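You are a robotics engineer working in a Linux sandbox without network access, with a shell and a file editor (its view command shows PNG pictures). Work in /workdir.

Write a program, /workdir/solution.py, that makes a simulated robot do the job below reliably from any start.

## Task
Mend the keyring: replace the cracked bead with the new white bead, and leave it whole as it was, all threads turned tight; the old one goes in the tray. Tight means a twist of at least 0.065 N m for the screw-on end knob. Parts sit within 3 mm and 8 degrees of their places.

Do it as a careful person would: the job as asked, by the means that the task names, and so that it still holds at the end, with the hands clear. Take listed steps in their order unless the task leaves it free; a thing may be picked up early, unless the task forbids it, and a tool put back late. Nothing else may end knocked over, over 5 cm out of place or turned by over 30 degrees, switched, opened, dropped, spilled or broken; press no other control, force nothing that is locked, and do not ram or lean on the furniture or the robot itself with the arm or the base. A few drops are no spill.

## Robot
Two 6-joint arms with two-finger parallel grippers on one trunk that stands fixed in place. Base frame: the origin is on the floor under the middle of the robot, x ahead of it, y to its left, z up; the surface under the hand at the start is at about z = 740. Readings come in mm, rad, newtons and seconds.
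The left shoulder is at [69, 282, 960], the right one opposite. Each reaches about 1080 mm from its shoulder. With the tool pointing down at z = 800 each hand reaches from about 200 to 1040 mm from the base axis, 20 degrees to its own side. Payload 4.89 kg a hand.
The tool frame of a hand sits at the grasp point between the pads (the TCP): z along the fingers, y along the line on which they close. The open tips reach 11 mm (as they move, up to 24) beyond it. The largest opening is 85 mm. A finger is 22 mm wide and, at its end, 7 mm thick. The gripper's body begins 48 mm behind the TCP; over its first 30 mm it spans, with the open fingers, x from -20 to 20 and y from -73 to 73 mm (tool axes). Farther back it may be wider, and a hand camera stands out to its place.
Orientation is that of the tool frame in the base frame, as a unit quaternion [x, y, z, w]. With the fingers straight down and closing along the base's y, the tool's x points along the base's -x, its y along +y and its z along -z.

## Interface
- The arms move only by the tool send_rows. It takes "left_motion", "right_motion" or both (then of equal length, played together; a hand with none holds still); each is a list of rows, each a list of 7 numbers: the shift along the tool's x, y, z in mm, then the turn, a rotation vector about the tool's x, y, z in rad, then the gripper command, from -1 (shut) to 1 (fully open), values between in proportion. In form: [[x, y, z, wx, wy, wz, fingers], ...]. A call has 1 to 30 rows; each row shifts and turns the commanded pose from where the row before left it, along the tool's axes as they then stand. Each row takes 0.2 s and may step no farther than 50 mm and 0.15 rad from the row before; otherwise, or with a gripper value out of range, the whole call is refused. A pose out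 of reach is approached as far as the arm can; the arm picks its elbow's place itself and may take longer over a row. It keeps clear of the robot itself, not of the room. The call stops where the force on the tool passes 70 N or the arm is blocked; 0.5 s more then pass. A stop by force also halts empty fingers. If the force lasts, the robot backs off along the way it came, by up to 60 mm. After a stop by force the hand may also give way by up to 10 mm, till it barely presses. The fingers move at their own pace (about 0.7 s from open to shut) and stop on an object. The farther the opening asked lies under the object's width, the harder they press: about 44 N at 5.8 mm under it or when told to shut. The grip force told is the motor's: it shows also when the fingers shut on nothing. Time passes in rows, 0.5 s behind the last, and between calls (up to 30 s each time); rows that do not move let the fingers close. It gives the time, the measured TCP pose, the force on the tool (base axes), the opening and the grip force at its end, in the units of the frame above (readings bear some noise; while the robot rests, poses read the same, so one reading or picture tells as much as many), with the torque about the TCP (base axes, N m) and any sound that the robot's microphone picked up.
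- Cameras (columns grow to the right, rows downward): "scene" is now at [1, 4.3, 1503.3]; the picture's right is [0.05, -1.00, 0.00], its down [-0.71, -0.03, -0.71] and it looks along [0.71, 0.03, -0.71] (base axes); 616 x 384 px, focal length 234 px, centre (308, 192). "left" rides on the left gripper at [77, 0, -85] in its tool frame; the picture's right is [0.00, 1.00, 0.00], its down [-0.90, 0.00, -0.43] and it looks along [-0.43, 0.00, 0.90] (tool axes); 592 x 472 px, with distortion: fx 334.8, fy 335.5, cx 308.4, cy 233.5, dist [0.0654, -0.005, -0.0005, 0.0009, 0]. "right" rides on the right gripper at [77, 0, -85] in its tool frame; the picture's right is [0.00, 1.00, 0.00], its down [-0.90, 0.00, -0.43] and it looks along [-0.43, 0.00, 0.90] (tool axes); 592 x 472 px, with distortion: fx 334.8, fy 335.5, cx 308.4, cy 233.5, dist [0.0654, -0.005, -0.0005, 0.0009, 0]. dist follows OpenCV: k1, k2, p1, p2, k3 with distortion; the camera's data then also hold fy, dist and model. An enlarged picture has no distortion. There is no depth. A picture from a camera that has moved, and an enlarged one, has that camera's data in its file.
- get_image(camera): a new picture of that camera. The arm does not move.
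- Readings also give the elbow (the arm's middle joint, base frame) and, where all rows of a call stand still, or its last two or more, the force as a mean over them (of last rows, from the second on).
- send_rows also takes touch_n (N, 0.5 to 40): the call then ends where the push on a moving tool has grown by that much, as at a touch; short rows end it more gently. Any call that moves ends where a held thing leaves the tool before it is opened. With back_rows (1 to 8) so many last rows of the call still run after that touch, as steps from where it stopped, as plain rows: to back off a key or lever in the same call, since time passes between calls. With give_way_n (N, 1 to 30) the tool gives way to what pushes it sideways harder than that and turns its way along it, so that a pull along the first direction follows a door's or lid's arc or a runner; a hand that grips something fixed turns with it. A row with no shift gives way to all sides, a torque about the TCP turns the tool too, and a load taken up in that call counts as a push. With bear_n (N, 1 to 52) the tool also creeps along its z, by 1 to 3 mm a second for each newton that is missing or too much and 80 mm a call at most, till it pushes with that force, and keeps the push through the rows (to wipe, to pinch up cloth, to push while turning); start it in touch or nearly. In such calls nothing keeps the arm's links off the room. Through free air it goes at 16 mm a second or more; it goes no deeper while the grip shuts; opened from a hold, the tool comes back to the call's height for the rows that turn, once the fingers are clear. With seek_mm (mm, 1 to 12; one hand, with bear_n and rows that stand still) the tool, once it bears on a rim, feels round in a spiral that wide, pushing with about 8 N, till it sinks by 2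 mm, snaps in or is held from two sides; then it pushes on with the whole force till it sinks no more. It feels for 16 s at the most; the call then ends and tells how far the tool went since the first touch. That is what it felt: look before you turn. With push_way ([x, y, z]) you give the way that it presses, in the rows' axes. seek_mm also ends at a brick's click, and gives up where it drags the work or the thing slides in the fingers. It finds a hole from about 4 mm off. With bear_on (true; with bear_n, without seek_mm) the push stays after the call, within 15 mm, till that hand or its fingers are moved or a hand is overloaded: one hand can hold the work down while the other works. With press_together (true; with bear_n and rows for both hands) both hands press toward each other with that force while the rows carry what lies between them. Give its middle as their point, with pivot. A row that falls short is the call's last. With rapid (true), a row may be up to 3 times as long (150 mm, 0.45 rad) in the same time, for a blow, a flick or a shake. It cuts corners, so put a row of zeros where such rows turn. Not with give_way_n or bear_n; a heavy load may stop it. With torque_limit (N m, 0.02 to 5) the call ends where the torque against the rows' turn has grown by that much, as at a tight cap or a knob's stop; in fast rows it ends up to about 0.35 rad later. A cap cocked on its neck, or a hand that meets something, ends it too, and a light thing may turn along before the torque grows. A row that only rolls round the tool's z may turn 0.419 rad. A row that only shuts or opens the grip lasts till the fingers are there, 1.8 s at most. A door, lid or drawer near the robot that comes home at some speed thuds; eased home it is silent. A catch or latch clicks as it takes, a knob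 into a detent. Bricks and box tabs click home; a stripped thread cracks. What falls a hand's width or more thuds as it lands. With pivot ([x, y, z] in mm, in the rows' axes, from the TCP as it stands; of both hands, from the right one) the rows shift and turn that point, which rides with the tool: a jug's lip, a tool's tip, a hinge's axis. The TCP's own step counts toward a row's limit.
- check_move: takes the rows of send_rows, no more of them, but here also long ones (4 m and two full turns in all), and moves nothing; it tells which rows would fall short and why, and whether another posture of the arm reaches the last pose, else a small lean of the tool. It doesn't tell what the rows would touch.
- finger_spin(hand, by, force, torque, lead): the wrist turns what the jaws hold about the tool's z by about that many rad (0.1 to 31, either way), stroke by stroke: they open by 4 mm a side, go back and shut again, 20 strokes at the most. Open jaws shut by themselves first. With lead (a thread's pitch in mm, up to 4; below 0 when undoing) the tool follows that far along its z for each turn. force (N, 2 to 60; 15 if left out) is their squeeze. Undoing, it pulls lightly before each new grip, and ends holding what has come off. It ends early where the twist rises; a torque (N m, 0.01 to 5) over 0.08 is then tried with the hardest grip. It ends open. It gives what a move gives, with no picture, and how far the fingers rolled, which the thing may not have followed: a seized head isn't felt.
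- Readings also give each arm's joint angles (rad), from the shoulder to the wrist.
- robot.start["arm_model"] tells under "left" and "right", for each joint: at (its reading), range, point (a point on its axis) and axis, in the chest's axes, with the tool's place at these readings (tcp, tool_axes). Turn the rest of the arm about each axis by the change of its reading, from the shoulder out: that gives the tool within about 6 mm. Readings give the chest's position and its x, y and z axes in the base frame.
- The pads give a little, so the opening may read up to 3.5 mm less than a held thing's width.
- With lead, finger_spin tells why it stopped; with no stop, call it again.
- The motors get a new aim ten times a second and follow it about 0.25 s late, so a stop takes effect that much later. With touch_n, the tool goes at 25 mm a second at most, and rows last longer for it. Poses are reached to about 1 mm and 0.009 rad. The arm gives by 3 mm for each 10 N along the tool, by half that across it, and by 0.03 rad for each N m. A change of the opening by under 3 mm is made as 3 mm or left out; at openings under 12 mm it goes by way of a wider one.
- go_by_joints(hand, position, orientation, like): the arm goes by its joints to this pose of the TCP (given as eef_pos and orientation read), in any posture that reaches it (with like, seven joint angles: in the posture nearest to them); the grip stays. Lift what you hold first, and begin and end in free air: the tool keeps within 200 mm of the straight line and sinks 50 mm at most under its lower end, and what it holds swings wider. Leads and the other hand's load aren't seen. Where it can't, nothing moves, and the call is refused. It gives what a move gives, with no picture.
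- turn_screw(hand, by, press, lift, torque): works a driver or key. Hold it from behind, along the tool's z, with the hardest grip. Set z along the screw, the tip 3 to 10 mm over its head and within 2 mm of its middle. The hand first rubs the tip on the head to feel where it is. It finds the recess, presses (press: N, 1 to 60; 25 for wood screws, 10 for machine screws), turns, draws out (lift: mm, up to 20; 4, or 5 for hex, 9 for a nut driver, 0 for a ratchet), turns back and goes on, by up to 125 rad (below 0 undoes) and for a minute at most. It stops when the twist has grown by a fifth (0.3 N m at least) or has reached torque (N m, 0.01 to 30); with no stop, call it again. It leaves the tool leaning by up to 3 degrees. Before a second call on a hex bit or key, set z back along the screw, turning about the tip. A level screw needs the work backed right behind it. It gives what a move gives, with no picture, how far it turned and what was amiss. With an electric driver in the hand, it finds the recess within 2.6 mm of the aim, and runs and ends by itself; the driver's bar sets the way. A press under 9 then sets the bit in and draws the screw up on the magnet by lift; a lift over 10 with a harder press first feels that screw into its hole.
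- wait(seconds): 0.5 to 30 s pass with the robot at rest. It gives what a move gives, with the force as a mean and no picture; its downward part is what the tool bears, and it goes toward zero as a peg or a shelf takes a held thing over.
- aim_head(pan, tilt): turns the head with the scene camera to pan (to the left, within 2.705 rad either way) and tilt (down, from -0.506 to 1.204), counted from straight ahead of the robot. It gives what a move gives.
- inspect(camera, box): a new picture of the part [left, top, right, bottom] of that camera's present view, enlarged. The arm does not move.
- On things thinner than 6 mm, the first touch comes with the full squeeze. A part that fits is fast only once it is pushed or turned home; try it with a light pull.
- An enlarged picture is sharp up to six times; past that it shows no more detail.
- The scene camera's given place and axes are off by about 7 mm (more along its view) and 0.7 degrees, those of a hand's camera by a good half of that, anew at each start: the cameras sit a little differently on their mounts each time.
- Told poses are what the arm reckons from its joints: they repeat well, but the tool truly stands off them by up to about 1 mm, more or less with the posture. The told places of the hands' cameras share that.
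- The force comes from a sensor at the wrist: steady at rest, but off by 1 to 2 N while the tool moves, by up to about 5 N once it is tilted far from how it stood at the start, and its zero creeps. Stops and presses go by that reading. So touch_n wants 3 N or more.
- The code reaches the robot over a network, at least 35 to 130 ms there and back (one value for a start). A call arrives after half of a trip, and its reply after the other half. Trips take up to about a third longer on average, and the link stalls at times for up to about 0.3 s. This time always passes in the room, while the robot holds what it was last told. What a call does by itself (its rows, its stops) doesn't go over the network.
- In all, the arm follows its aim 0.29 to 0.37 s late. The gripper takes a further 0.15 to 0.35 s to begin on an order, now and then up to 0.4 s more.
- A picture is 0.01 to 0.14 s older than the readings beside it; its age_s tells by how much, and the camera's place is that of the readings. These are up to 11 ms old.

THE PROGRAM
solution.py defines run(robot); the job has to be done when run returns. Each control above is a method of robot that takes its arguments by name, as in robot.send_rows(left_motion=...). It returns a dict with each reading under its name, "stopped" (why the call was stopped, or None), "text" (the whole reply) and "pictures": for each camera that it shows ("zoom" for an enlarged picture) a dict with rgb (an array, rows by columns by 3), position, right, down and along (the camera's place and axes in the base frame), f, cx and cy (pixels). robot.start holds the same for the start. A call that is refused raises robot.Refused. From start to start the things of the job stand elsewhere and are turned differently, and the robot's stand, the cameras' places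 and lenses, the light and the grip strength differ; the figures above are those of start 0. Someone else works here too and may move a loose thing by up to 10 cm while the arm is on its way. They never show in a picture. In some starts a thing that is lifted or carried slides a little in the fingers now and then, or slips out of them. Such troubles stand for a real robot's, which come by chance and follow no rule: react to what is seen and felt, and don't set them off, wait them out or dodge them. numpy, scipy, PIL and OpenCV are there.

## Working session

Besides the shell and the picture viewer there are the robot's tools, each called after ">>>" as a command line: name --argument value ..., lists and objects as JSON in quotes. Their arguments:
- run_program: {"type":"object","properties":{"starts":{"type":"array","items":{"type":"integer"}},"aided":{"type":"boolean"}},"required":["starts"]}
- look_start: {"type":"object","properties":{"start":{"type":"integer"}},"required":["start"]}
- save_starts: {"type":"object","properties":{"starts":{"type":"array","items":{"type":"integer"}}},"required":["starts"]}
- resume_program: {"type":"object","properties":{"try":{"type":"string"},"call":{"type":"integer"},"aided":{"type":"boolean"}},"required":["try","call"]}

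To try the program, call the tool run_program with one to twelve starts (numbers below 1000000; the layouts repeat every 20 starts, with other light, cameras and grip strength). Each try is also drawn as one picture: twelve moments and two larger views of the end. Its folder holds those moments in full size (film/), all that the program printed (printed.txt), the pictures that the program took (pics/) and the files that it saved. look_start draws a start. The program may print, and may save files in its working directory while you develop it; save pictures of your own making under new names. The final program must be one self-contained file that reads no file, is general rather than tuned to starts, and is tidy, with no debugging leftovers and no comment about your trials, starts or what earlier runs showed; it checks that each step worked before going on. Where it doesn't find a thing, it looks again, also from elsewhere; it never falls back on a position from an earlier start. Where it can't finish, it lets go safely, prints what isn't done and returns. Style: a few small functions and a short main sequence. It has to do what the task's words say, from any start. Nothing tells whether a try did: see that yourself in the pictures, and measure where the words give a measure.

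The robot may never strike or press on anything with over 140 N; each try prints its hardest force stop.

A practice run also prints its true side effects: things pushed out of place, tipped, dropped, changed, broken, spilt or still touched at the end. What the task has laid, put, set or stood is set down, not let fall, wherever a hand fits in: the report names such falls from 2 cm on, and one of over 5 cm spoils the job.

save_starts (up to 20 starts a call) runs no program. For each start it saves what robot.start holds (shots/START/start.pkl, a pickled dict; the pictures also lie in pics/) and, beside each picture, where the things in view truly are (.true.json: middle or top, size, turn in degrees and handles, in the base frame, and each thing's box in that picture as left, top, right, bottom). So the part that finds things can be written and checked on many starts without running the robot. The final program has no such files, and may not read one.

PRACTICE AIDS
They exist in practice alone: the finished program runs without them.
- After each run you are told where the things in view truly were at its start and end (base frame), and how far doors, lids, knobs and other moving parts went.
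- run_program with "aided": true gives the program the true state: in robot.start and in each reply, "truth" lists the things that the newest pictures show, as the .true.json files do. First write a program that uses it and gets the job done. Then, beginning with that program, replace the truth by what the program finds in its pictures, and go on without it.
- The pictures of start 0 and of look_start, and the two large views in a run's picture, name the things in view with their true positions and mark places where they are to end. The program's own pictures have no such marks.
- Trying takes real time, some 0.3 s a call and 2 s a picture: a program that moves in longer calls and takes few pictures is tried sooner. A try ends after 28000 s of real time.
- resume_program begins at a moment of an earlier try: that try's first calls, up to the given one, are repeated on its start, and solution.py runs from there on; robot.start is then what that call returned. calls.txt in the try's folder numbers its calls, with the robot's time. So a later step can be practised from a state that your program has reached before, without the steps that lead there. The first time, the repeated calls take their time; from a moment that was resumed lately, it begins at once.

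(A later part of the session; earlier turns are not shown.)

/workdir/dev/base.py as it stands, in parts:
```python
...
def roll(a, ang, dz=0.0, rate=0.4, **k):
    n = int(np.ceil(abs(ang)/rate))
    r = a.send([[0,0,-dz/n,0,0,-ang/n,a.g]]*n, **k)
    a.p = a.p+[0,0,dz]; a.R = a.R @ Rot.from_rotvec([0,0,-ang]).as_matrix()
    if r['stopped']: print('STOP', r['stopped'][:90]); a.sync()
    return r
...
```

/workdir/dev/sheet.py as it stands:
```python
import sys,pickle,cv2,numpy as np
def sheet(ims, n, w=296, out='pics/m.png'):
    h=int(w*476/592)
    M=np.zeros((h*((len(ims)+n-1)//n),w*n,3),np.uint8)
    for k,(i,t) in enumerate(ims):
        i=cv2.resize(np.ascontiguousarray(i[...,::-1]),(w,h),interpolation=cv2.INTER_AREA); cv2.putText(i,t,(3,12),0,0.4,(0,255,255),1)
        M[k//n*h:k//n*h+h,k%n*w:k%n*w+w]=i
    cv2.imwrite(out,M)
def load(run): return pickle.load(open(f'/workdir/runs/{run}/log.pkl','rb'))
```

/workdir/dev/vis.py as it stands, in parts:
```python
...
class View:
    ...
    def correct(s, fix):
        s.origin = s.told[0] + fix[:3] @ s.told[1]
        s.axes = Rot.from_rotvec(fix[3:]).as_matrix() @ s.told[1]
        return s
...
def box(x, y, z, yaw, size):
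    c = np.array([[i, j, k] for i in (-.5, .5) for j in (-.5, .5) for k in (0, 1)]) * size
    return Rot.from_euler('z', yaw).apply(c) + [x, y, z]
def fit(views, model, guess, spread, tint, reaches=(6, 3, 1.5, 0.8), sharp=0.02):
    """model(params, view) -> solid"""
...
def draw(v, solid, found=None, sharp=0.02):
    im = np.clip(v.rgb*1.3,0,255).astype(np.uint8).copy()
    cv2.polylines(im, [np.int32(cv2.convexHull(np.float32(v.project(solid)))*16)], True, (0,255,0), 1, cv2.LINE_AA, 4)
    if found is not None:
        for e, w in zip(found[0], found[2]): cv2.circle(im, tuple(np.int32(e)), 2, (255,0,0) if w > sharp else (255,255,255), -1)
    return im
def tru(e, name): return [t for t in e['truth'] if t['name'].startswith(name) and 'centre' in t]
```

View /workdir/pics/m.png

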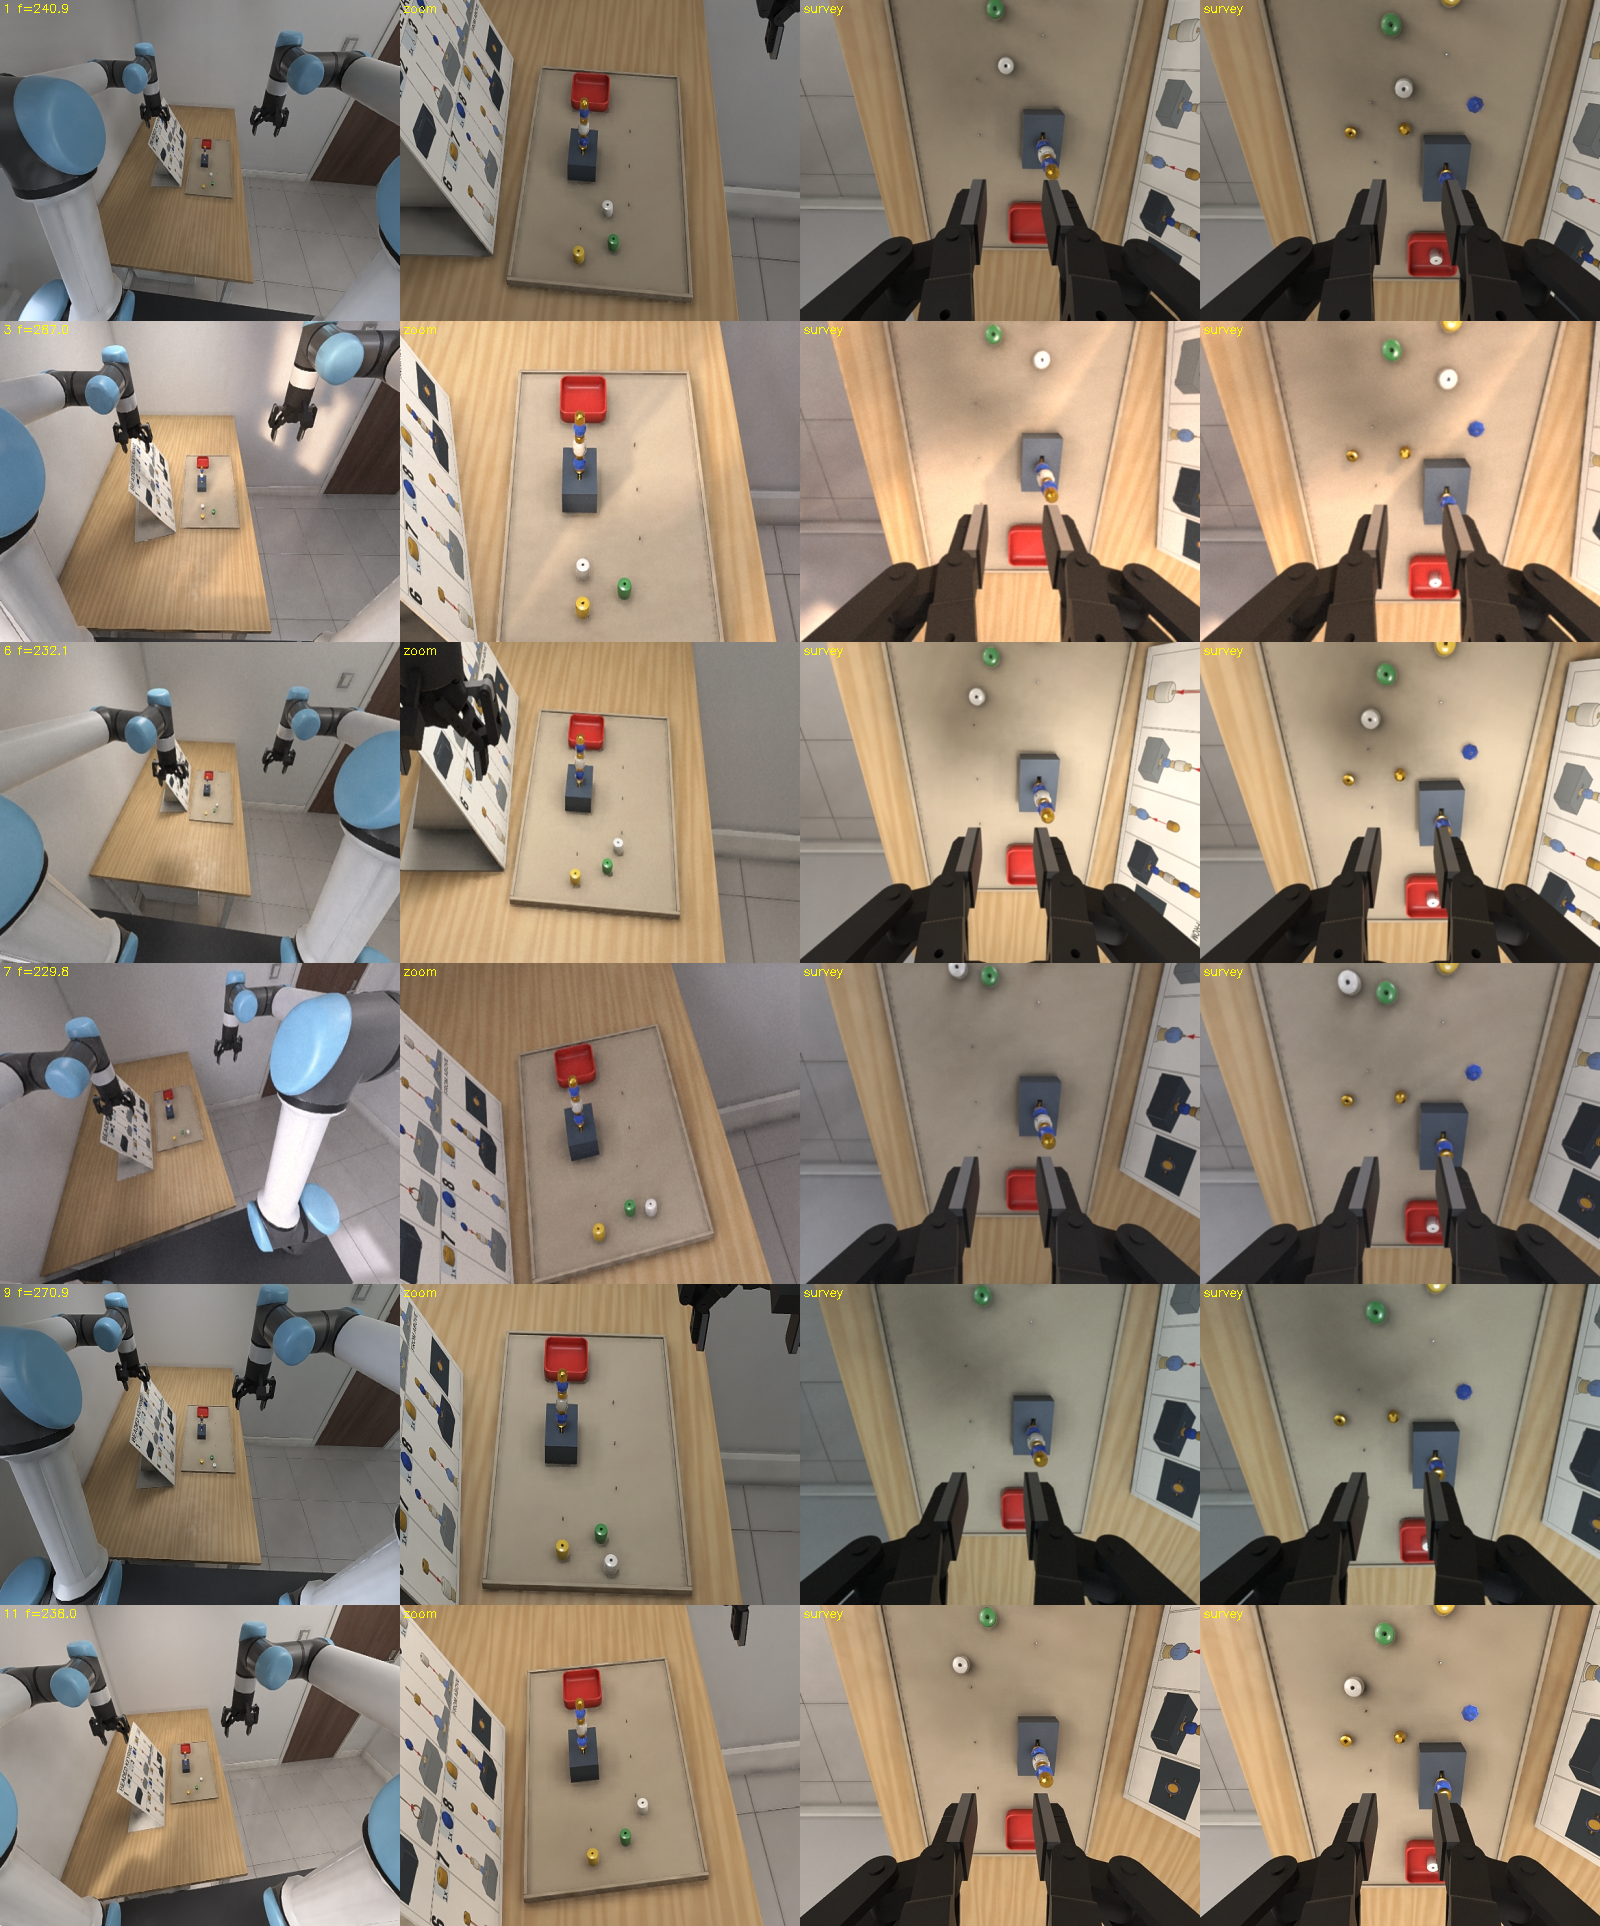

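```bash
cd /workdir && grep -n "check_move" dev/*.py | head; grep -rhi "short\|reach" runs/00[2-7]*/printed.txt | cut -c1-420 | sort | uniq | head -12; for s in 0 1 2 3 4 6 8 9 10; do echo == $s; grep -A8 "^seated knob" runs/009_start$s/out.txt >/dev/null; tail -n 7 runs/009_start$s/out.txt | grep -v STOP | cut -c1-150; done
```

```text
== 0
stroke knob 345.1 [751.3   2.6 876.5] [ 0.8 -0.9 -0.1] 13.5 44.0 ([751.0, 3.0, 859.0], 1, 24.0) []
stroke knob 357.4 [751.6   2.6 876.5] [ 1.  -0.6  0. ] 13.5 44.0 ([751.0, 2.0, 859.0], 0, 63.0) []
stroke knob 368.4 [750.9   3.2 875.6] [ 1.   0.4 -0.1] 13.5 44.3 ([751.0, 3.0, 858.0], 1, 164.0) ['stopped in row 12 (right hand): the torque grew by 
last knob 373.4 [750.9   3.3 875.7] [ 0.7  0.3 -0.8] 14.0 43.8 ([751.0, 3.0, 858.0], 1, 164.0) []
tight knob 379.0 [751.4   2.9 875.7] [ 0.8 -0.3 -0.5] 14.0 44.2 ([751.0, 3.0, 858.0], 1, 106.0) ['stopped in row 14 (right hand): the torque grew by t
== 1
stroke knob 372.8 [802.2  52.5 877.5] [-0.2 -0.2  0.1] 13.5 41.1 ([802.0, 52.0, 859.0], 0, 24.0) []
stroke knob 384.7 [802.9  52.2 877.2] [-0.4 -0.4  0.2] 13.5 40.7 ([802.0, 52.0, 859.0], 0, 63.0) []
stroke knob 397.1 [802.4  53.  877.1] [0.  0.5 0.1] 13.5 41.2 ([802.0, 53.0, 858.0], 1, -178.0) ['stopped in row 13 (right hand): the torque grew by t
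last knob 402.6 [802.5  52.5 876.7] [ 0.   0.  -0.4] 14.0 41.2 ([802.0, 52.0, 858.0], 0, -175.0) []
tight knob 410.3 [802.2  52.  876.7] [-0.3 -0.2 -0.1] 14.0 40.3 ([801.0, 53.0, 858.0], 0, 82.0) ['stopped in row 24 (right hand): the torque grew by t
== 2
stroke knob 341.6 [752.3   2.2 876.8] [ 0.7 -0.8  0.3] 13.7 38.0 ([752.0, 2.0, 859.0], 0, 25.0) []
stroke knob 352.8 [752.3   2.1 876.8] [ 0.5 -1.1  0.7] 13.7 38.0 ([752.0, 2.0, 859.0], 0, 64.0) []
stroke knob 364.2 [752.    1.9 876.3] [ 0.4 -1.1  0.8] 13.7 37.9 ([752.0, 2.0, 858.0], 0, 159.0) ['stopped in row 13 (right hand): the torque grew by 
last knob 369.1 [751.9   2.2 876.4] [ 0.  -1.3  0. ] 14.1 37.8 ([752.0, 2.0, 858.0], 0, 159.0) []
tight knob 375.3 [752.    2.4 876.3] [ 0.2 -1.   0.2] 14.1 37.7 ([752.0, 2.0, 858.0], 0, 93.0) ['stopped in row 16 (right hand): the torque grew by th
== 3
stroke knob 331.1 [751.3   1.6 878.1] [-0.9 -0.3  0.4] 13.9 34.8 ([752.0, 2.0, 860.0], 0, -53.0) []
stroke knob 342.0 [751.4   1.9 877.3] [-0.8 -0.6  0.4] 13.6 35.3 ([752.0, 2.0, 860.0], 0, -14.0) []
stroke knob 353.6 [751.3   1.8 876.7] [-0.9 -0.9  0.7] 13.6 34.6 ([752.0, 2.0, 859.0], 0, 25.0) []
stroke knob 361.9 [751.8   2.3 877.1] [-0.3 -0.1  0.7] 13.6 34.5 ([752.0, 2.0, 859.0], 0, 1.0) ['stopped in row 3 (right hand): the torque grew by the
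last knob 366.1 [751.4   3.3 877. ] [-0.7 -0.5  0.7] 13.6 34.9 ([751.0, 3.0, 859.0], 1, 0.0) []
tight knob 371.8 [751.7   3.5 876.9] [-0.1 -1.9  0.8] 13.6 34.6 ([752.0, 4.0, 859.0], 1, -115.0) []
== 4
stroke knob 340.5 [801.8  52.2 876.4] [-0.1 -0.9  0.5] 13.5 38.0 ([802.0, 52.0, 859.0], 0, 32.0) []
stroke knob 352.1 [802.4  52.2 876.3] [ 0.9 -0.9 -0.4] 13.5 38.1 ([802.0, 52.0, 859.0], 0, 71.0) []
stroke knob 363.2 [802.1  52.  875.5] [ 0.   0.2 -0.4] 13.5 38.0 ([801.0, 53.0, 858.0], 1, 167.0) ['stopped in row 13 (right hand): the torque grew by
last knob 368.0 [802.1  52.  875.4] [ 0.4 -0.5  0.2] 13.9 37.9 ([802.0, 52.0, 858.0], 0, 166.0) []
tight knob 373.2 [801.8  52.2 875.4] [-0.2 -0.5 -0.5] 13.9 37.7 ([802.0, 52.0, 858.0], 0, 114.0) ['stopped in row 13 (right hand): the torque grew by 
== 6
stroke knob 334.3 [851.1  51.5 878. ] [-0.4  1.2  0.1] 13.7 29.6 ([852.0, 52.0, 860.0], 0, 21.0) []
stroke knob 345.6 [851.4  51.8 876.7] [ 0.1  1.4 -0.7] 13.7 30.0 ([851.0, 52.0, 859.0], 0, 61.0) []
stroke knob 357.0 [851.6  51.8 876.3] [-0.5  0.5 -1.4] 13.7 29.4 ([852.0, 52.0, 859.0], 0, 101.0) []
stroke knob 368.2 [851.5  51.8 876.4] [-0.9  2.2 -0.8] 14.1 29.9 ([852.0, 52.0, 858.0], 0, -109.0) ['stopped in row 11 (left hand): the torque grew by
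last knob 373.1 [851.5  51.7 876.3] [-1.   0.7 -1. ] 13.7 29.9 ([852.0, 52.0, 858.0], 0, -109.0) []
tight knob 381.9 [851.7  51.9 876.2] [-0.5  1.7 -0.9] 13.7 29.9 ([852.0, 52.0, 858.0], 0, 136.0) []
== 8
stroke knob 351.6 [751.7   2.  876.8] [-0.5  0.1 -0.5] 13.7 37.8 ([752.0, 3.0, 859.0], 0, 27.0) []
stroke knob 363.0 [751.5   2.1 877. ] [-0.6  0.9  0. ] 13.7 38.0 ([752.0, 2.0, 859.0], 1, 66.0) []
stroke knob 374.0 [751.6   1.7 877. ] [0.1 0.6 0.8] 13.7 38.0 ([752.0, 2.0, 858.0], 1, 174.0) ['stopped in row 12 (right hand): the torque grew by the
last knob 379.1 [751.6   1.8 877.1] [-0.6  0.5  0.2] 14.0 38.0 ([752.0, 2.0, 858.0], 0, 174.0) []
tight knob 385.4 [751.6   1.8 877.1] [-1.1 -0.3 -0.5] 14.0 37.7 ([752.0, 2.0, 858.0], 0, 115.0) ['stopped in row 14 (right hand): the torque grew by t
== 9
stroke knob 354.4 [752.5   2.5 877.6] [ 0.2 -0.5  0.7] 13.7 37.3 ([751.0, 3.0, 859.0], 0, 26.0) []
stroke knob 365.4 [752.5   2.1 877.1] [ 0.5 -0.3  0.3] 13.7 37.8 ([751.0, 2.0, 859.0], 0, 64.0) []
stroke knob 376.9 [752.4   2.2 876.8] [ 0.1  0.1 -0.1] 13.7 38.1 ([752.0, 2.0, 858.0], 1, -177.0) ['stopped in row 12 (right hand): the torque grew by
last knob 382.1 [752.4   2.2 877. ] [-0.6  0.3 -0.1] 14.0 37.7 ([751.0, 2.0, 858.0], 0, -176.0) []
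tight knob 389.4 [752.5   1.7 877. ] [-0.1  0.3  0.2] 14.0 37.8 ([751.0, 3.0, 858.0], 1, 95.0) ['stopped in row 21 (right hand): the torque grew by th
== 10
stroke knob 307.8 [802.5  51.8 878.4] [-0.6 -0.6 -0.3] 14.0 29.5 ([803.0, 52.0, 861.0], 0, -135.0) []
stroke knob 319.5 [802.2  51.8 877.8] [0.2 0.1 0.6] 14.0 30.3 ([802.0, 52.0, 860.0], 0, -96.0) []
stroke knob 331.5 [802.8  51.9 877.4] [ 0.  -0.3 -0.1] 14.0 30.4 ([802.0, 52.0, 860.0], 0, -56.0) []
stroke knob 341.4 [802.4  51.6 876.8] [0.2 0.1 0. ] 13.6 29.7 ([802.0, 52.0, 860.0], 0, 180.0) ['stopped in row 7 (right hand): the torque grew by the
last knob 346.4 [802.2  51.8 876.8] [ 0.  -0.4 -0.1] 14.0 29.6 ([803.0, 52.0, 860.0], 0, -180.0) []
tight knob 352.2 [802.   51.8 876.6] [ 0.1 -0.2  0. ] 14.0 29.6 ([801.0, 51.0, 860.0], 0, 66.0) []
```

```bash
cd /workdir && cat >> dev/vis.py <<'EOF'
def lathe(profile, sides=32, turn=0):
    t = turn + np.arange(sides) * 2 * np.pi / sides
    return np.concatenate([np.c_[r*np.cos(t), r*np.sin(t), np.full(sides, z)] for r, z in profile])
NAMES=dict(knob='screw',bicone='large blue',rondelle='gold r',white='white',cracked='cracked')
HT=dict(knob=13,bicone=18,rondelle=8,white=17,cracked=17)
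EOF
cat > dev/t_prof.py <<'EOF'
from vis import *
np.set_printoptions(suppress=True, linewidth=200)
FIX={}
for st in range(12):
    L=load(f'009_start{st}'); cal=[e for e in L if e['tag']=='cal']
    H=np.array(tru(cal[0],'slotted')[0]['centre']); V=[View(e['pic']) for e in cal]
    def model(p,v): v.correct(p[3:9]); return box(p[0],p[1],748,p[2],[75,50,32])
    p,q,found,m=fit(V,model,[H[0],H[1],0,0,0,0,0,0,0],[20,20,.5,1,1,2,.001,.001,.001],np.array([1,0,-.5]),(10,5,2,1))
    FIX[st]=p[3:]; print(st,(p[:2]-H[:2]).round(2),np.degrees(p[2]).round(2),p[3:6].round(2),np.degrees(p[6:9]).round(2),round(q,2),np.median(abs(m)).round(3))
pickle.dump(FIX,open('dev/fix.pkl','wb'))
M=dict(white=(lambda q:[(q[0],-8.5),(q[1],-q[2]),(q[1],q[2]),(q[0],8.5)],[8.3,9.5,5],[1,0,1]),
 rondelle=(lambda q:[(q[0],-4),(q[1],-q[2]),(q[1],q[2]),(q[0],4)],[6,7,2],[-1,1,0]),
 knob=(lambda q:[(q[0],-6.5),(q[1],-q[2]),(q[1],1.5),(q[3],4.8),(3,6.5)],[6,7,4,5.7],[-1,1,0]))
ims=[]
for k,(f,q0,tint) in M.items():
  R=[]
  for st in (0,1,2,4,6,8,9,10):
    e=[e for e in load(f'009_start{st}') if e['tag']=='board:'+k][-1]
    v=View(e['pic'],FIX[st]); c=min(tru(e,NAMES[k]),key=lambda t:t['centre'][2])['centre']
    model=lambda p,v: lathe(f(p[2:]))+[p[0],p[1],748+HT[k]/2]
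    p,q,found,m=fit([v],model,[c[0],c[1],*q0],[9,9]+[.3]*len(q0),np.array(tint),(2.5,1.5,.8,.5),sharp=0.005)
    print(k,st,(p[:2]-c[:2]).round(2),p[2:].round(2),round(q,2),np.median(abs(m)).round(3)); R.append(p[2:])
    if st in (0,4): ims.append((draw(v,model(p,v),found[0],.005)[70:350,122:470],k))
  print(np.median(R,0).round(2))
sheet(ims,3,w=440)
EOF
python3 dev/t_prof.py
```

```text
0 [-0.85  0.19] 0.44 [-6.1   4.16  0.78] [-0.11 -2.03 -0.01] 0.88 0.142
1 [ 0.58 -0.1 ] -0.61 [-2.96  3.67  3.08] [0.03 0.21 0.  ] 0.85 0.13
2 [-0.27  0.2 ] 0.43 [-7.94  0.16 -4.39] [-0.37 -1.71 -0.  ] 0.9 0.1
3 [-0.27  0.26] -0.22 [-4.23  2.09 -0.52] [-0.24 -0.02 -0.03] 0.84 0.15
4 [0.5  0.19] 0.35 [-1.93  7.7   6.32] [-0.36 -0.07 -0.03] 0.91 0.034
5 [-0.8   0.32] 0.19 [-5.18  0.97 -6.95] [-0.56 -0.77 -0.03] 0.91 0.145
6 [-1.21  0.08] -0.21 [ 3.47  2.43 -6.13] [-0.34  0.66  0.02] 0.83 0.1
7 [ 0.41 -0.66] 0.59 [-8.39 -2.28  4.42] [-0.07 -2.16  0.01] 0.86 0.149
8 [0.2 0.1] 0.73 [-9.58  2.48 -5.35] [-0.03 -2.28  0.  ] 0.84 0.16
9 [-0.31 -0.4 ] 0.4 [0.77 1.19 3.12] [-0.35 -1.68 -0.  ] 0.82 0.121
10 [-0.41 -0.02] 0.09 [-4.92  3.87 -5.11] [-0.01 -0.34 -0.03] 0.91 0.084
11 [-0.26  0.66] 0.58 [-4.84 -0.12  2.3 ] [-0.07 -1.53 -0.01] 0.81 0.1
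white 0 [-0.05 -2.22] [8.33 9.63 5.36] 0.99 0.05
white 1 [ 1.13 -0.2 ] [8.28 9.6  5.46] 1.0 0.039
white 2 [ 0.63 -1.76] [8.3  9.6  5.62] 1.0 0.049
white 4 [0.91 0.33] [8.27 9.56 5.54] 1.0 0.032
white 6 [-0.03  0.98] [8.3  9.62 5.48] 1.0 0.046
white 8 [ 0.23 -3.83] [8.3  9.66 5.34] 1.0 0.07
white 9 [ 0.77 -1.99] [8.29 9.61 5.45] 1.0 0.045
white 10 [ 0.56 -0.32] [8.3  9.59 5.53] 1.0 0.015
[8.3  9.61 5.47]
rondelle 0 [-0.25 -2.02] [6.43 6.8  3.33] 1.0 0.046
rondelle 1 [ 0.85 -0.21] [6.49 6.84 2.02] 1.0 0.049
rondelle 2 [ 0.77 -1.58] [6.49 6.87 2.43] 1.0 0.043
rondelle 4 [ 0.74 -0.61] [6.5  6.86 2.63] 1.0 0.044
rondelle 6 [0.15 1.16] [6.4  6.76 3.31] 1.0 0.044
rondelle 8 [ 0.38 -3.73] [6.   6.81 3.37] 1.0 0.042
rondelle 9 [ 1.07 -2.06] [6.42 6.79 3.33] 1.0 0.043
rondelle 10 [ 0.81 -0.65] [6.4  6.79 3.32] 1.0 0.031
[6.43 6.8  3.31]
knob 0 [ 0.67 -2.4 ] [7.21 6.95 6.97 5.53] 1.0 0.062
knob 1 [0.92 0.34] [6.92 7.01 6.18 5.84] 0.94 0.061
knob 2 [ 0.43 -1.8 ] [6.89 7.05 6.11 5.85] 1.0 0.046
knob 4 [1.2  0.43] [6.62 7.03 5.91 5.9 ] 0.97 0.054
knob 6 [-0.64  0.48] [6.67 6.97 4.   6.  ] 1.0 0.07
knob 8 [ 0.32 -3.21] [6.55 6.86 5.95 6.24] 0.97 0.075
knob 9 [ 1.19 -2.07] [6.   6.93 7.14 5.62] 0.96 0.078
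knob 10 [ 1.13 -0.39] [6.95 7.02 6.11 5.86] 0.99 0.045
[6.78 6.99 6.11 5.86]
```

```bash
cd /workdir && cat > dev/v2.py <<'EOF'
import sys; sys.path.insert(0,'/workdir/dev')
import numpy as np, cv2, pickle
from scipy.optimize import least_squares
from scipy.spatial.transform import Rotation as Rot
from sheet import *
np.set_printoptions(suppress=True, linewidth=200)
def lathe(profile, sides=32, turn=0):
    t = turn + np.arange(sides) * 2 * np.pi / sides
    return np.concatenate([np.c_[r*np.cos(t), r*np.sin(t), np.full(sides, z)] for r, z in profile])
class View:
    def __init__(s, pic, fix=np.zeros(6)):
        s.rgb = pic['rgb']; s.f, s.mid = pic['f'], np.array([pic['cx'], pic['cy']])
        s.told = np.array(pic['position'], float), np.array([pic['right'], pic['down'], pic['along']], float)
        s.correct(fix)
    def tone(s, blur):
        r, g, b = cv2.split(np.log(cv2.GaussianBlur(np.float32(s.rgb), (0, 0), blur) + 8))
        return np.dstack([b - r, g - (r + b) / 2, (r + g + b) / 3])
    def correct(s, fix):
        s.origin = s.told[0] + fix[:3] @ s.told[1]
        s.axes = Rot.from_rotvec(fix[3:]).as_matrix() @ s.told[1]
        return s
    def project(s, P):
        q = (P - s.origin) @ s.axes.T
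        return s.mid + s.f * q[..., :2] / q[..., 2:]
    def scale(s, P): return s.f / ((P - s.origin) @ s.axes[2])
    def on_plane(s, px, z):
        ray = np.append((np.asarray(px) - s.mid) / s.f, 1) @ s.axes
        return s.origin + ray * (z - s.origin[2]) / ray[2]
    def outline(s, solid, n=64):
        hull = cv2.convexHull(np.float32(s.project(solid)))[:, 0]
        side = np.roll(hull, -1, 0) - hull; length = np.hypot(*side.T); ends = np.cumsum(length)
        at = (np.arange(n) + 0.5) / n * ends[-1]; k = np.searchsorted(ends, at)
        along = side[k] / length[k, None]
        return hull[k] + along * (at - ends[k] + length[k])[:, None], along
    def match(s, shapes, centre, reach, K=0.06):
        scale = s.scale(centre)
        dy, dx = (g * np.float32(scale) for g in np.gradient(s.tone(max(1, 0.2*scale)), axis=(0, 1)))
        tensor = np.dstack([(dx*dx).sum(2), (dx*dy).sum(2), (dy*dy).sum(2)])
        best = None
        for i, shape in enumerate(shapes):
            points, along = s.outline(shape + centre)
            weights = np.c_[along[:, 1]**2, -2*along[:, 0]*along[:, 1], along[:, 0]**2].astype(np.float32)
            shift = np.zeros(2)
            for span, step in ((reach, 0.3), (0.4, 0.05)):
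                shifts = shift + scale*np.mgrid[-span:span:step, -span:span:step].reshape(2, -1).T
                t = cv2.remap(tensor, np.float32(shifts[:, None] + points), None, cv2.INTER_LINEAR)
                power = t[..., 0] + t[..., 2]
                on_edge = ((t * weights).sum(2) / (power + K*K))**3
                k = (on_edge * (power**0.25 if step < 0.1 else 1)).mean(1).argmax()
                shift = shifts[k]
            if best is None or on_edge[k].mean() > best[0]: best = (on_edge[k].mean(), s.project(centre) + shift, i, points+shift, on_edge[k])
        return best
def draw(v, m):
    im = np.clip(v.rgb*1.2,0,255).astype(np.uint8).copy()
    for p, w in zip(m[3], m[4]): cv2.circle(im, tuple(np.int32(p.round())), 2, (int(255*(1-w)),int(255*w),0), -1)
    u, w = np.int32(m[1]); h = int(16*v.sc)
    im = cv2.copyMakeBorder(im, 600,600,600,600, cv2.BORDER_CONSTANT)
    return im[w+600-h:w+600+h, u+600-int(h*1.24):u+600+int(h*1.24)]
def tru(e, name): return [t for t in e['truth'] if t['name'].startswith(NAMES.get(name,name)) and 'centre' in t]
NAMES=dict(knob='screw',bicone='large blue',rondelle='gold r',white='white',cracked='cracked')
HT=dict(knob=13,bicone=18,rondelle=8,white=17,cracked=17)
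def sym(*p): return [(r,s*z) for r,z in p for s in (-1,1)]
SH=dict(white=[lathe(sym((8.3,8.5),(9.55,5.5)))], rondelle=[lathe(sym((6.5,4),(6.85,2.5)))], knob=[lathe([(6.8,-6.5),(7,-6),(7,1.5),(5.9,4.8),(3,6.5)])],
  bicone=[lathe(sym((9,3.6),(4,9)),8,t) for t in np.arange(8)*np.pi/32])
SH['cracked']=SH['white']
EOF
cat > dev/t_m.py <<'EOF'
from v2 import *
import time
FIX=pickle.load(open('dev/fix.pkl','rb'))
ims=[]; R={}
for st in range(12):
  for e in load(f'009_start{st}'):
    tag,_,k=e['tag'].partition(':')
    if tag=='cal': k='knob'
    if tag not in ('cal','board','parked','aim','carried','bar') or not tru(e,k): continue
    v=View(e['pic'],FIX[st]); c=np.array(min(tru(e,k),key=lambda t:np.linalg.norm(t['centre']-e['pos']))['centre'])
    if np.hypot(*(c-e['pos'])[:2])>8: continue
    t=time.time(); m=v.match(SH[k],c,8); v.sc=v.scale(c)
    others={o:v.match(SH[o],c,8)[0] for o in ('white','knob','rondelle') if SH[o] is not SH[k]} if tag=='board' else {0:0}
    err=(v.on_plane(m[1],c[2])-c)[:2]
    R.setdefault((tag,k),[]).append((m[0],np.hypot(*err),max(others.values()),draw(v,m),st))
for key,r in sorted(R.items()):
    print(key,'q',np.sort([x[0] for x in r]).round(2)[[0,1,len(r)//2,-1]],'err',np.sort([x[1] for x in r]).round(1)[-4:],'other',max(x[2] for x in r))
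    r.sort(key=lambda x:x[0])
    ims+=[(x[3],f'{key} {x[4]} {x[0]:.2f}') for x in (r[0],r[len(r)//2])]
sheet(ims,6,w=296)
EOF
time python3 dev/t_m.py
```

```text
('aim', 'bicone') q [0.14 0.82 0.86 0.9 ] err [3.1 4.9 5.4 9.1] other 0
('aim', 'knob') q [0.87 0.87 0.89 0.94] err [2.6 2.7 4.5 4.6] other 0
('aim', 'rondelle') q [0.9  0.91 0.93 0.95] err [2.9 3.1 3.3 5.1] other 0
('aim', 'white') q [0.63 0.69 0.81 0.88] err [3.3 3.6 5.1 5.4] other 0
('bar', 'bicone') q [0.58 0.75 0.82 0.85] err [3.1 3.3 3.6 3.8] other 0
('bar', 'cracked') q [0.84 0.85 0.87 0.87] err [1.5 1.7 2.6 2.7] other 0
('bar', 'rondelle') q [0.44 0.9  0.91 0.91] err [2.9 3.2 3.3 7.8] other 0
('bar', 'white') q [0.89 0.89 0.9  0.91] err [1.6 1.9 2.7 3.1] other 0
('board', 'bicone') q [0.87 0.87 0.89 0.91] err [2.3 2.4 3.6 3.8] other 0.61617947
('board', 'knob') q [0.94 0.94 0.96 0.96] err [2.1 2.4 3.3 3.3] other 0.7766559
('board', 'rondelle') q [0.97 0.97 0.97 0.97] err [2.1 2.2 2.3 3.8] other 0.87204003
('board', 'white') q [0.86 0.88 0.9  0.94] err [2.2 2.2 3.5 3.8] other 0.41125813
('cal', 'knob') q [0.89 0.92 0.94 0.96] err [3.5 3.5 3.5 3.8] other 0
('carried', 'bicone') q [0.85 0.86 0.87 0.91] err [2.8 3.2 5.1 5.2] other 0
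('carried', 'knob') q [0.85 0.87 0.9  0.93] err [2.8 2.9 4.6 4.8] other 0
('carried', 'rondelle') q [0.92 0.92 0.93 0.95] err [2.7 3.2 4.3 5.2] other 0
('parked', 'bicone') q [0.87 0.87 0.88 0.92] err [2.2 2.3 3.6 3.8] other 0
('parked', 'knob') q [0.94 0.94 0.95 0.96] err [2.3 2.3 3.3 3.4] other 0
('parked', 'rondelle') q [0.97 0.97 0.97 0.97] err [2.3 2.3 3.8 4.3] other 0
real	0m24.618s
user	0m20.055s
sys	0m5.909s
```

View /workdir/pics/m.png

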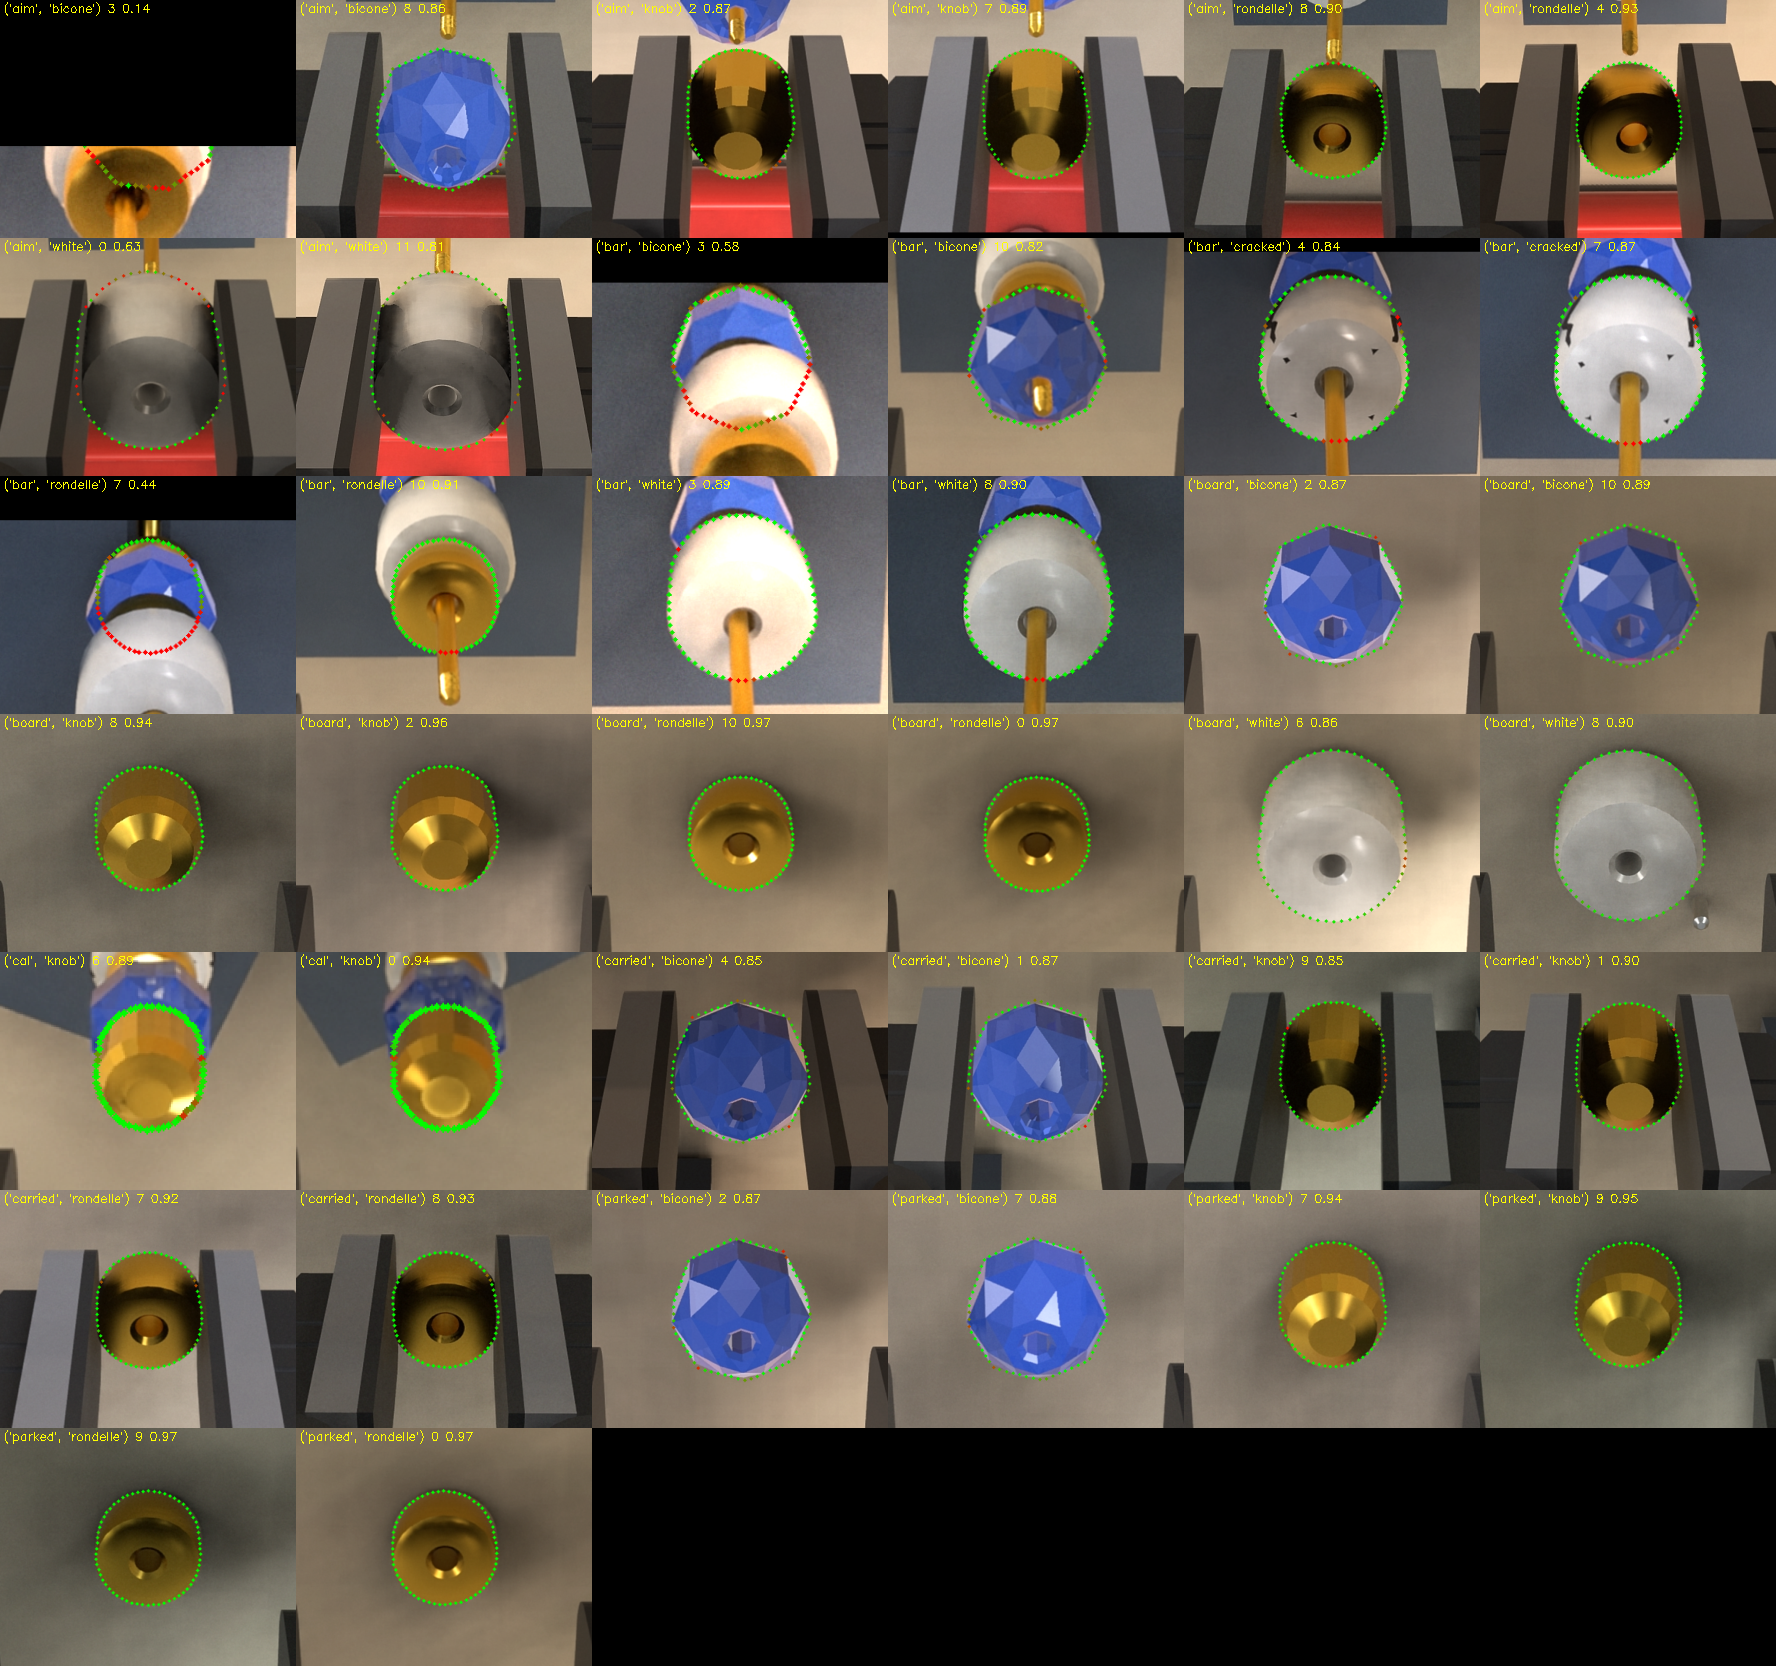

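```bash
cd /workdir && python3 - <<'EOF'
s=open('dev/v2.py').read()
a=s.index("    def match("); b=s.index("def draw(")
s=s[:a]+'''    def match(s, shapes, centre, reach, K=0.06):
        scale = s.scale(centre)
        dy, dx = (g * np.float32(scale) for g in np.gradient(s.tone(max(1, 0.22*scale)), axis=(0, 1)))
        tensor = np.dstack([(dy*dy).sum(2), -2*(dx*dy).sum(2), (dx*dx).sum(2)])
        power = tensor[..., 0] + tensor[..., 2] + K*K
        crest = cv2.dilate(power, cv2.getStructuringElement(cv2.MORPH_ELLIPSE, (int(scale) | 1,) * 2))
        tensor /= (power**(5/6) * crest**(1/6))[..., None]
        best = None
        for i, shape in enumerate(shapes):
            points, along = s.outline(shape + centre)
            weights = (along[:, [0, 0, 1]] * along[:, [0, 1, 1]]).astype(np.float32)
            shift = np.zeros(2)
            for span, step in ((reach, 0.3), (0.3, 0.04)):
                shifts = shift + scale*np.mgrid[-span:span:step, -span:span:step].reshape(2, -1).T
                t = cv2.remap(tensor, np.float32(shifts[:, None] + points), None, cv2.INTER_LINEAR)
                on_edge = np.einsum('spk,pk->sp', t, weights)**3
                k = on_edge.mean(1).argmax()
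                shift = shifts[k]
            if best is None or on_edge[k].mean() > best[0]: best = (on_edge[k].mean(), s.project(centre) + shift, i, points+shift, on_edge[k])
        return best
'''+s[b:]
open('dev/v2.py','w').write(s)
EOF
cat > dev/t_b.py <<'EOF'
from v2 import *
from scipy.optimize import minimize
FIX=pickle.load(open('dev/fix.pkl','rb'))
D=[]
for st in (1,4,10):
  for e in load(f'009_start{st}'):
    if e['tag'] in ('board:bicone','carried:bicone'):
        v=View(e['pic'],FIX[st]); c=np.array(min(tru(e,'bicone'),key=lambda t:np.linalg.norm(t['centre']-e['pos']))['centre'])
        m=v.match(SH['bicone'],c,6); D.append((v,v.on_plane(m[1],c[2]),m[2]*np.pi/32))
def shape(q,t): return np.r_[lathe(sym((q[0],q[1]),(4,9)),8,t),lathe(sym((q[2],q[3])),8,t+np.pi/8)]
f=lambda q:-np.mean([v.match([shape(q,t+d) for d in(-.05,0,.05)],c,.6)[0] for v,c,t in D])
print(f([9,3.6,1,1]))
x0=np.array([9,3.6,6.8,6.5])
r=minimize(f,x0,method='Nelder-Mead',options=dict(maxfev=70,initial_simplex=np.r_[[x0],x0+np.diag([-.2,.4,.5,.5])])); print(r.x,r.fun)
EOF
python3 dev/t_b.py; python3 dev/t_m.py
```

```text
-0.6180119
[9.11222043 2.74841793 6.80347174 6.13270607] -0.7609357833862305
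('aim', 'bicone') q [0.1  0.54 0.62 0.69] err [3.2 4.9 5.4 9.2] other 0
('aim', 'knob') q [0.61 0.61 0.65 0.72] err [2.6 2.7 4.5 4.6] other 0
('aim', 'rondelle') q [0.67 0.7  0.74 0.79] err [2.9 3.1 3.3 5.1] other 0
('aim', 'white') q [0.46 0.49 0.57 0.67] err [3.2 3.7 5.  5.4] other 0
('bar', 'bicone') q [0.46 0.47 0.55 0.65] err [3.1 3.3 3.6 3.7] other 0
('bar', 'cracked') q [0.63 0.63 0.66 0.73] err [1.6 1.8 2.6 2.7] other 0
('bar', 'rondelle') q [0.33 0.8  0.82 0.84] err [2.8 3.2 3.3 7.6] other 0
('bar', 'white') q [0.67 0.68 0.7  0.8 ] err [1.5 1.9 2.7 3.1] other 0
('board', 'bicone') q [0.6  0.61 0.62 0.72] err [2.3 2.4 3.6 3.8] other 0.43566632
('board', 'knob') q [0.74 0.74 0.82 0.85] err [2.1 2.4 3.2 3.2] other 0.5965072
('board', 'rondelle') q [0.88 0.89 0.9  0.9 ] err [2.1 2.2 2.3 3.8] other 0.63073504
('board', 'white') q [0.68 0.71 0.75 0.86] err [2.2 2.2 3.5 3.9] other 0.34192902
('cal', 'knob') q [0.79 0.81 0.84 0.88] err [3.5 3.5 3.5 3.8] other 0
('carried', 'bicone') q [0.53 0.53 0.59 0.7 ] err [2.8 3.1 5.1 5.2] other 0
('carried', 'knob') q [0.61 0.63 0.64 0.72] err [2.7 2.8 4.5 4.9] other 0
('carried', 'rondelle') q [0.69 0.71 0.74 0.78] err [2.6 3.2 4.3 5.2] other 0
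('parked', 'bicone') q [0.58 0.61 0.63 0.72] err [2.3 2.3 3.7 3.8] other 0
('parked', 'knob') q [0.74 0.75 0.81 0.85] err [2.2 2.3 3.3 3.4] other 0
('parked', 'rondelle') q [0.88 0.89 0.89 0.9 ] err [2.3 2.3 3.8 4.3] other 0
```

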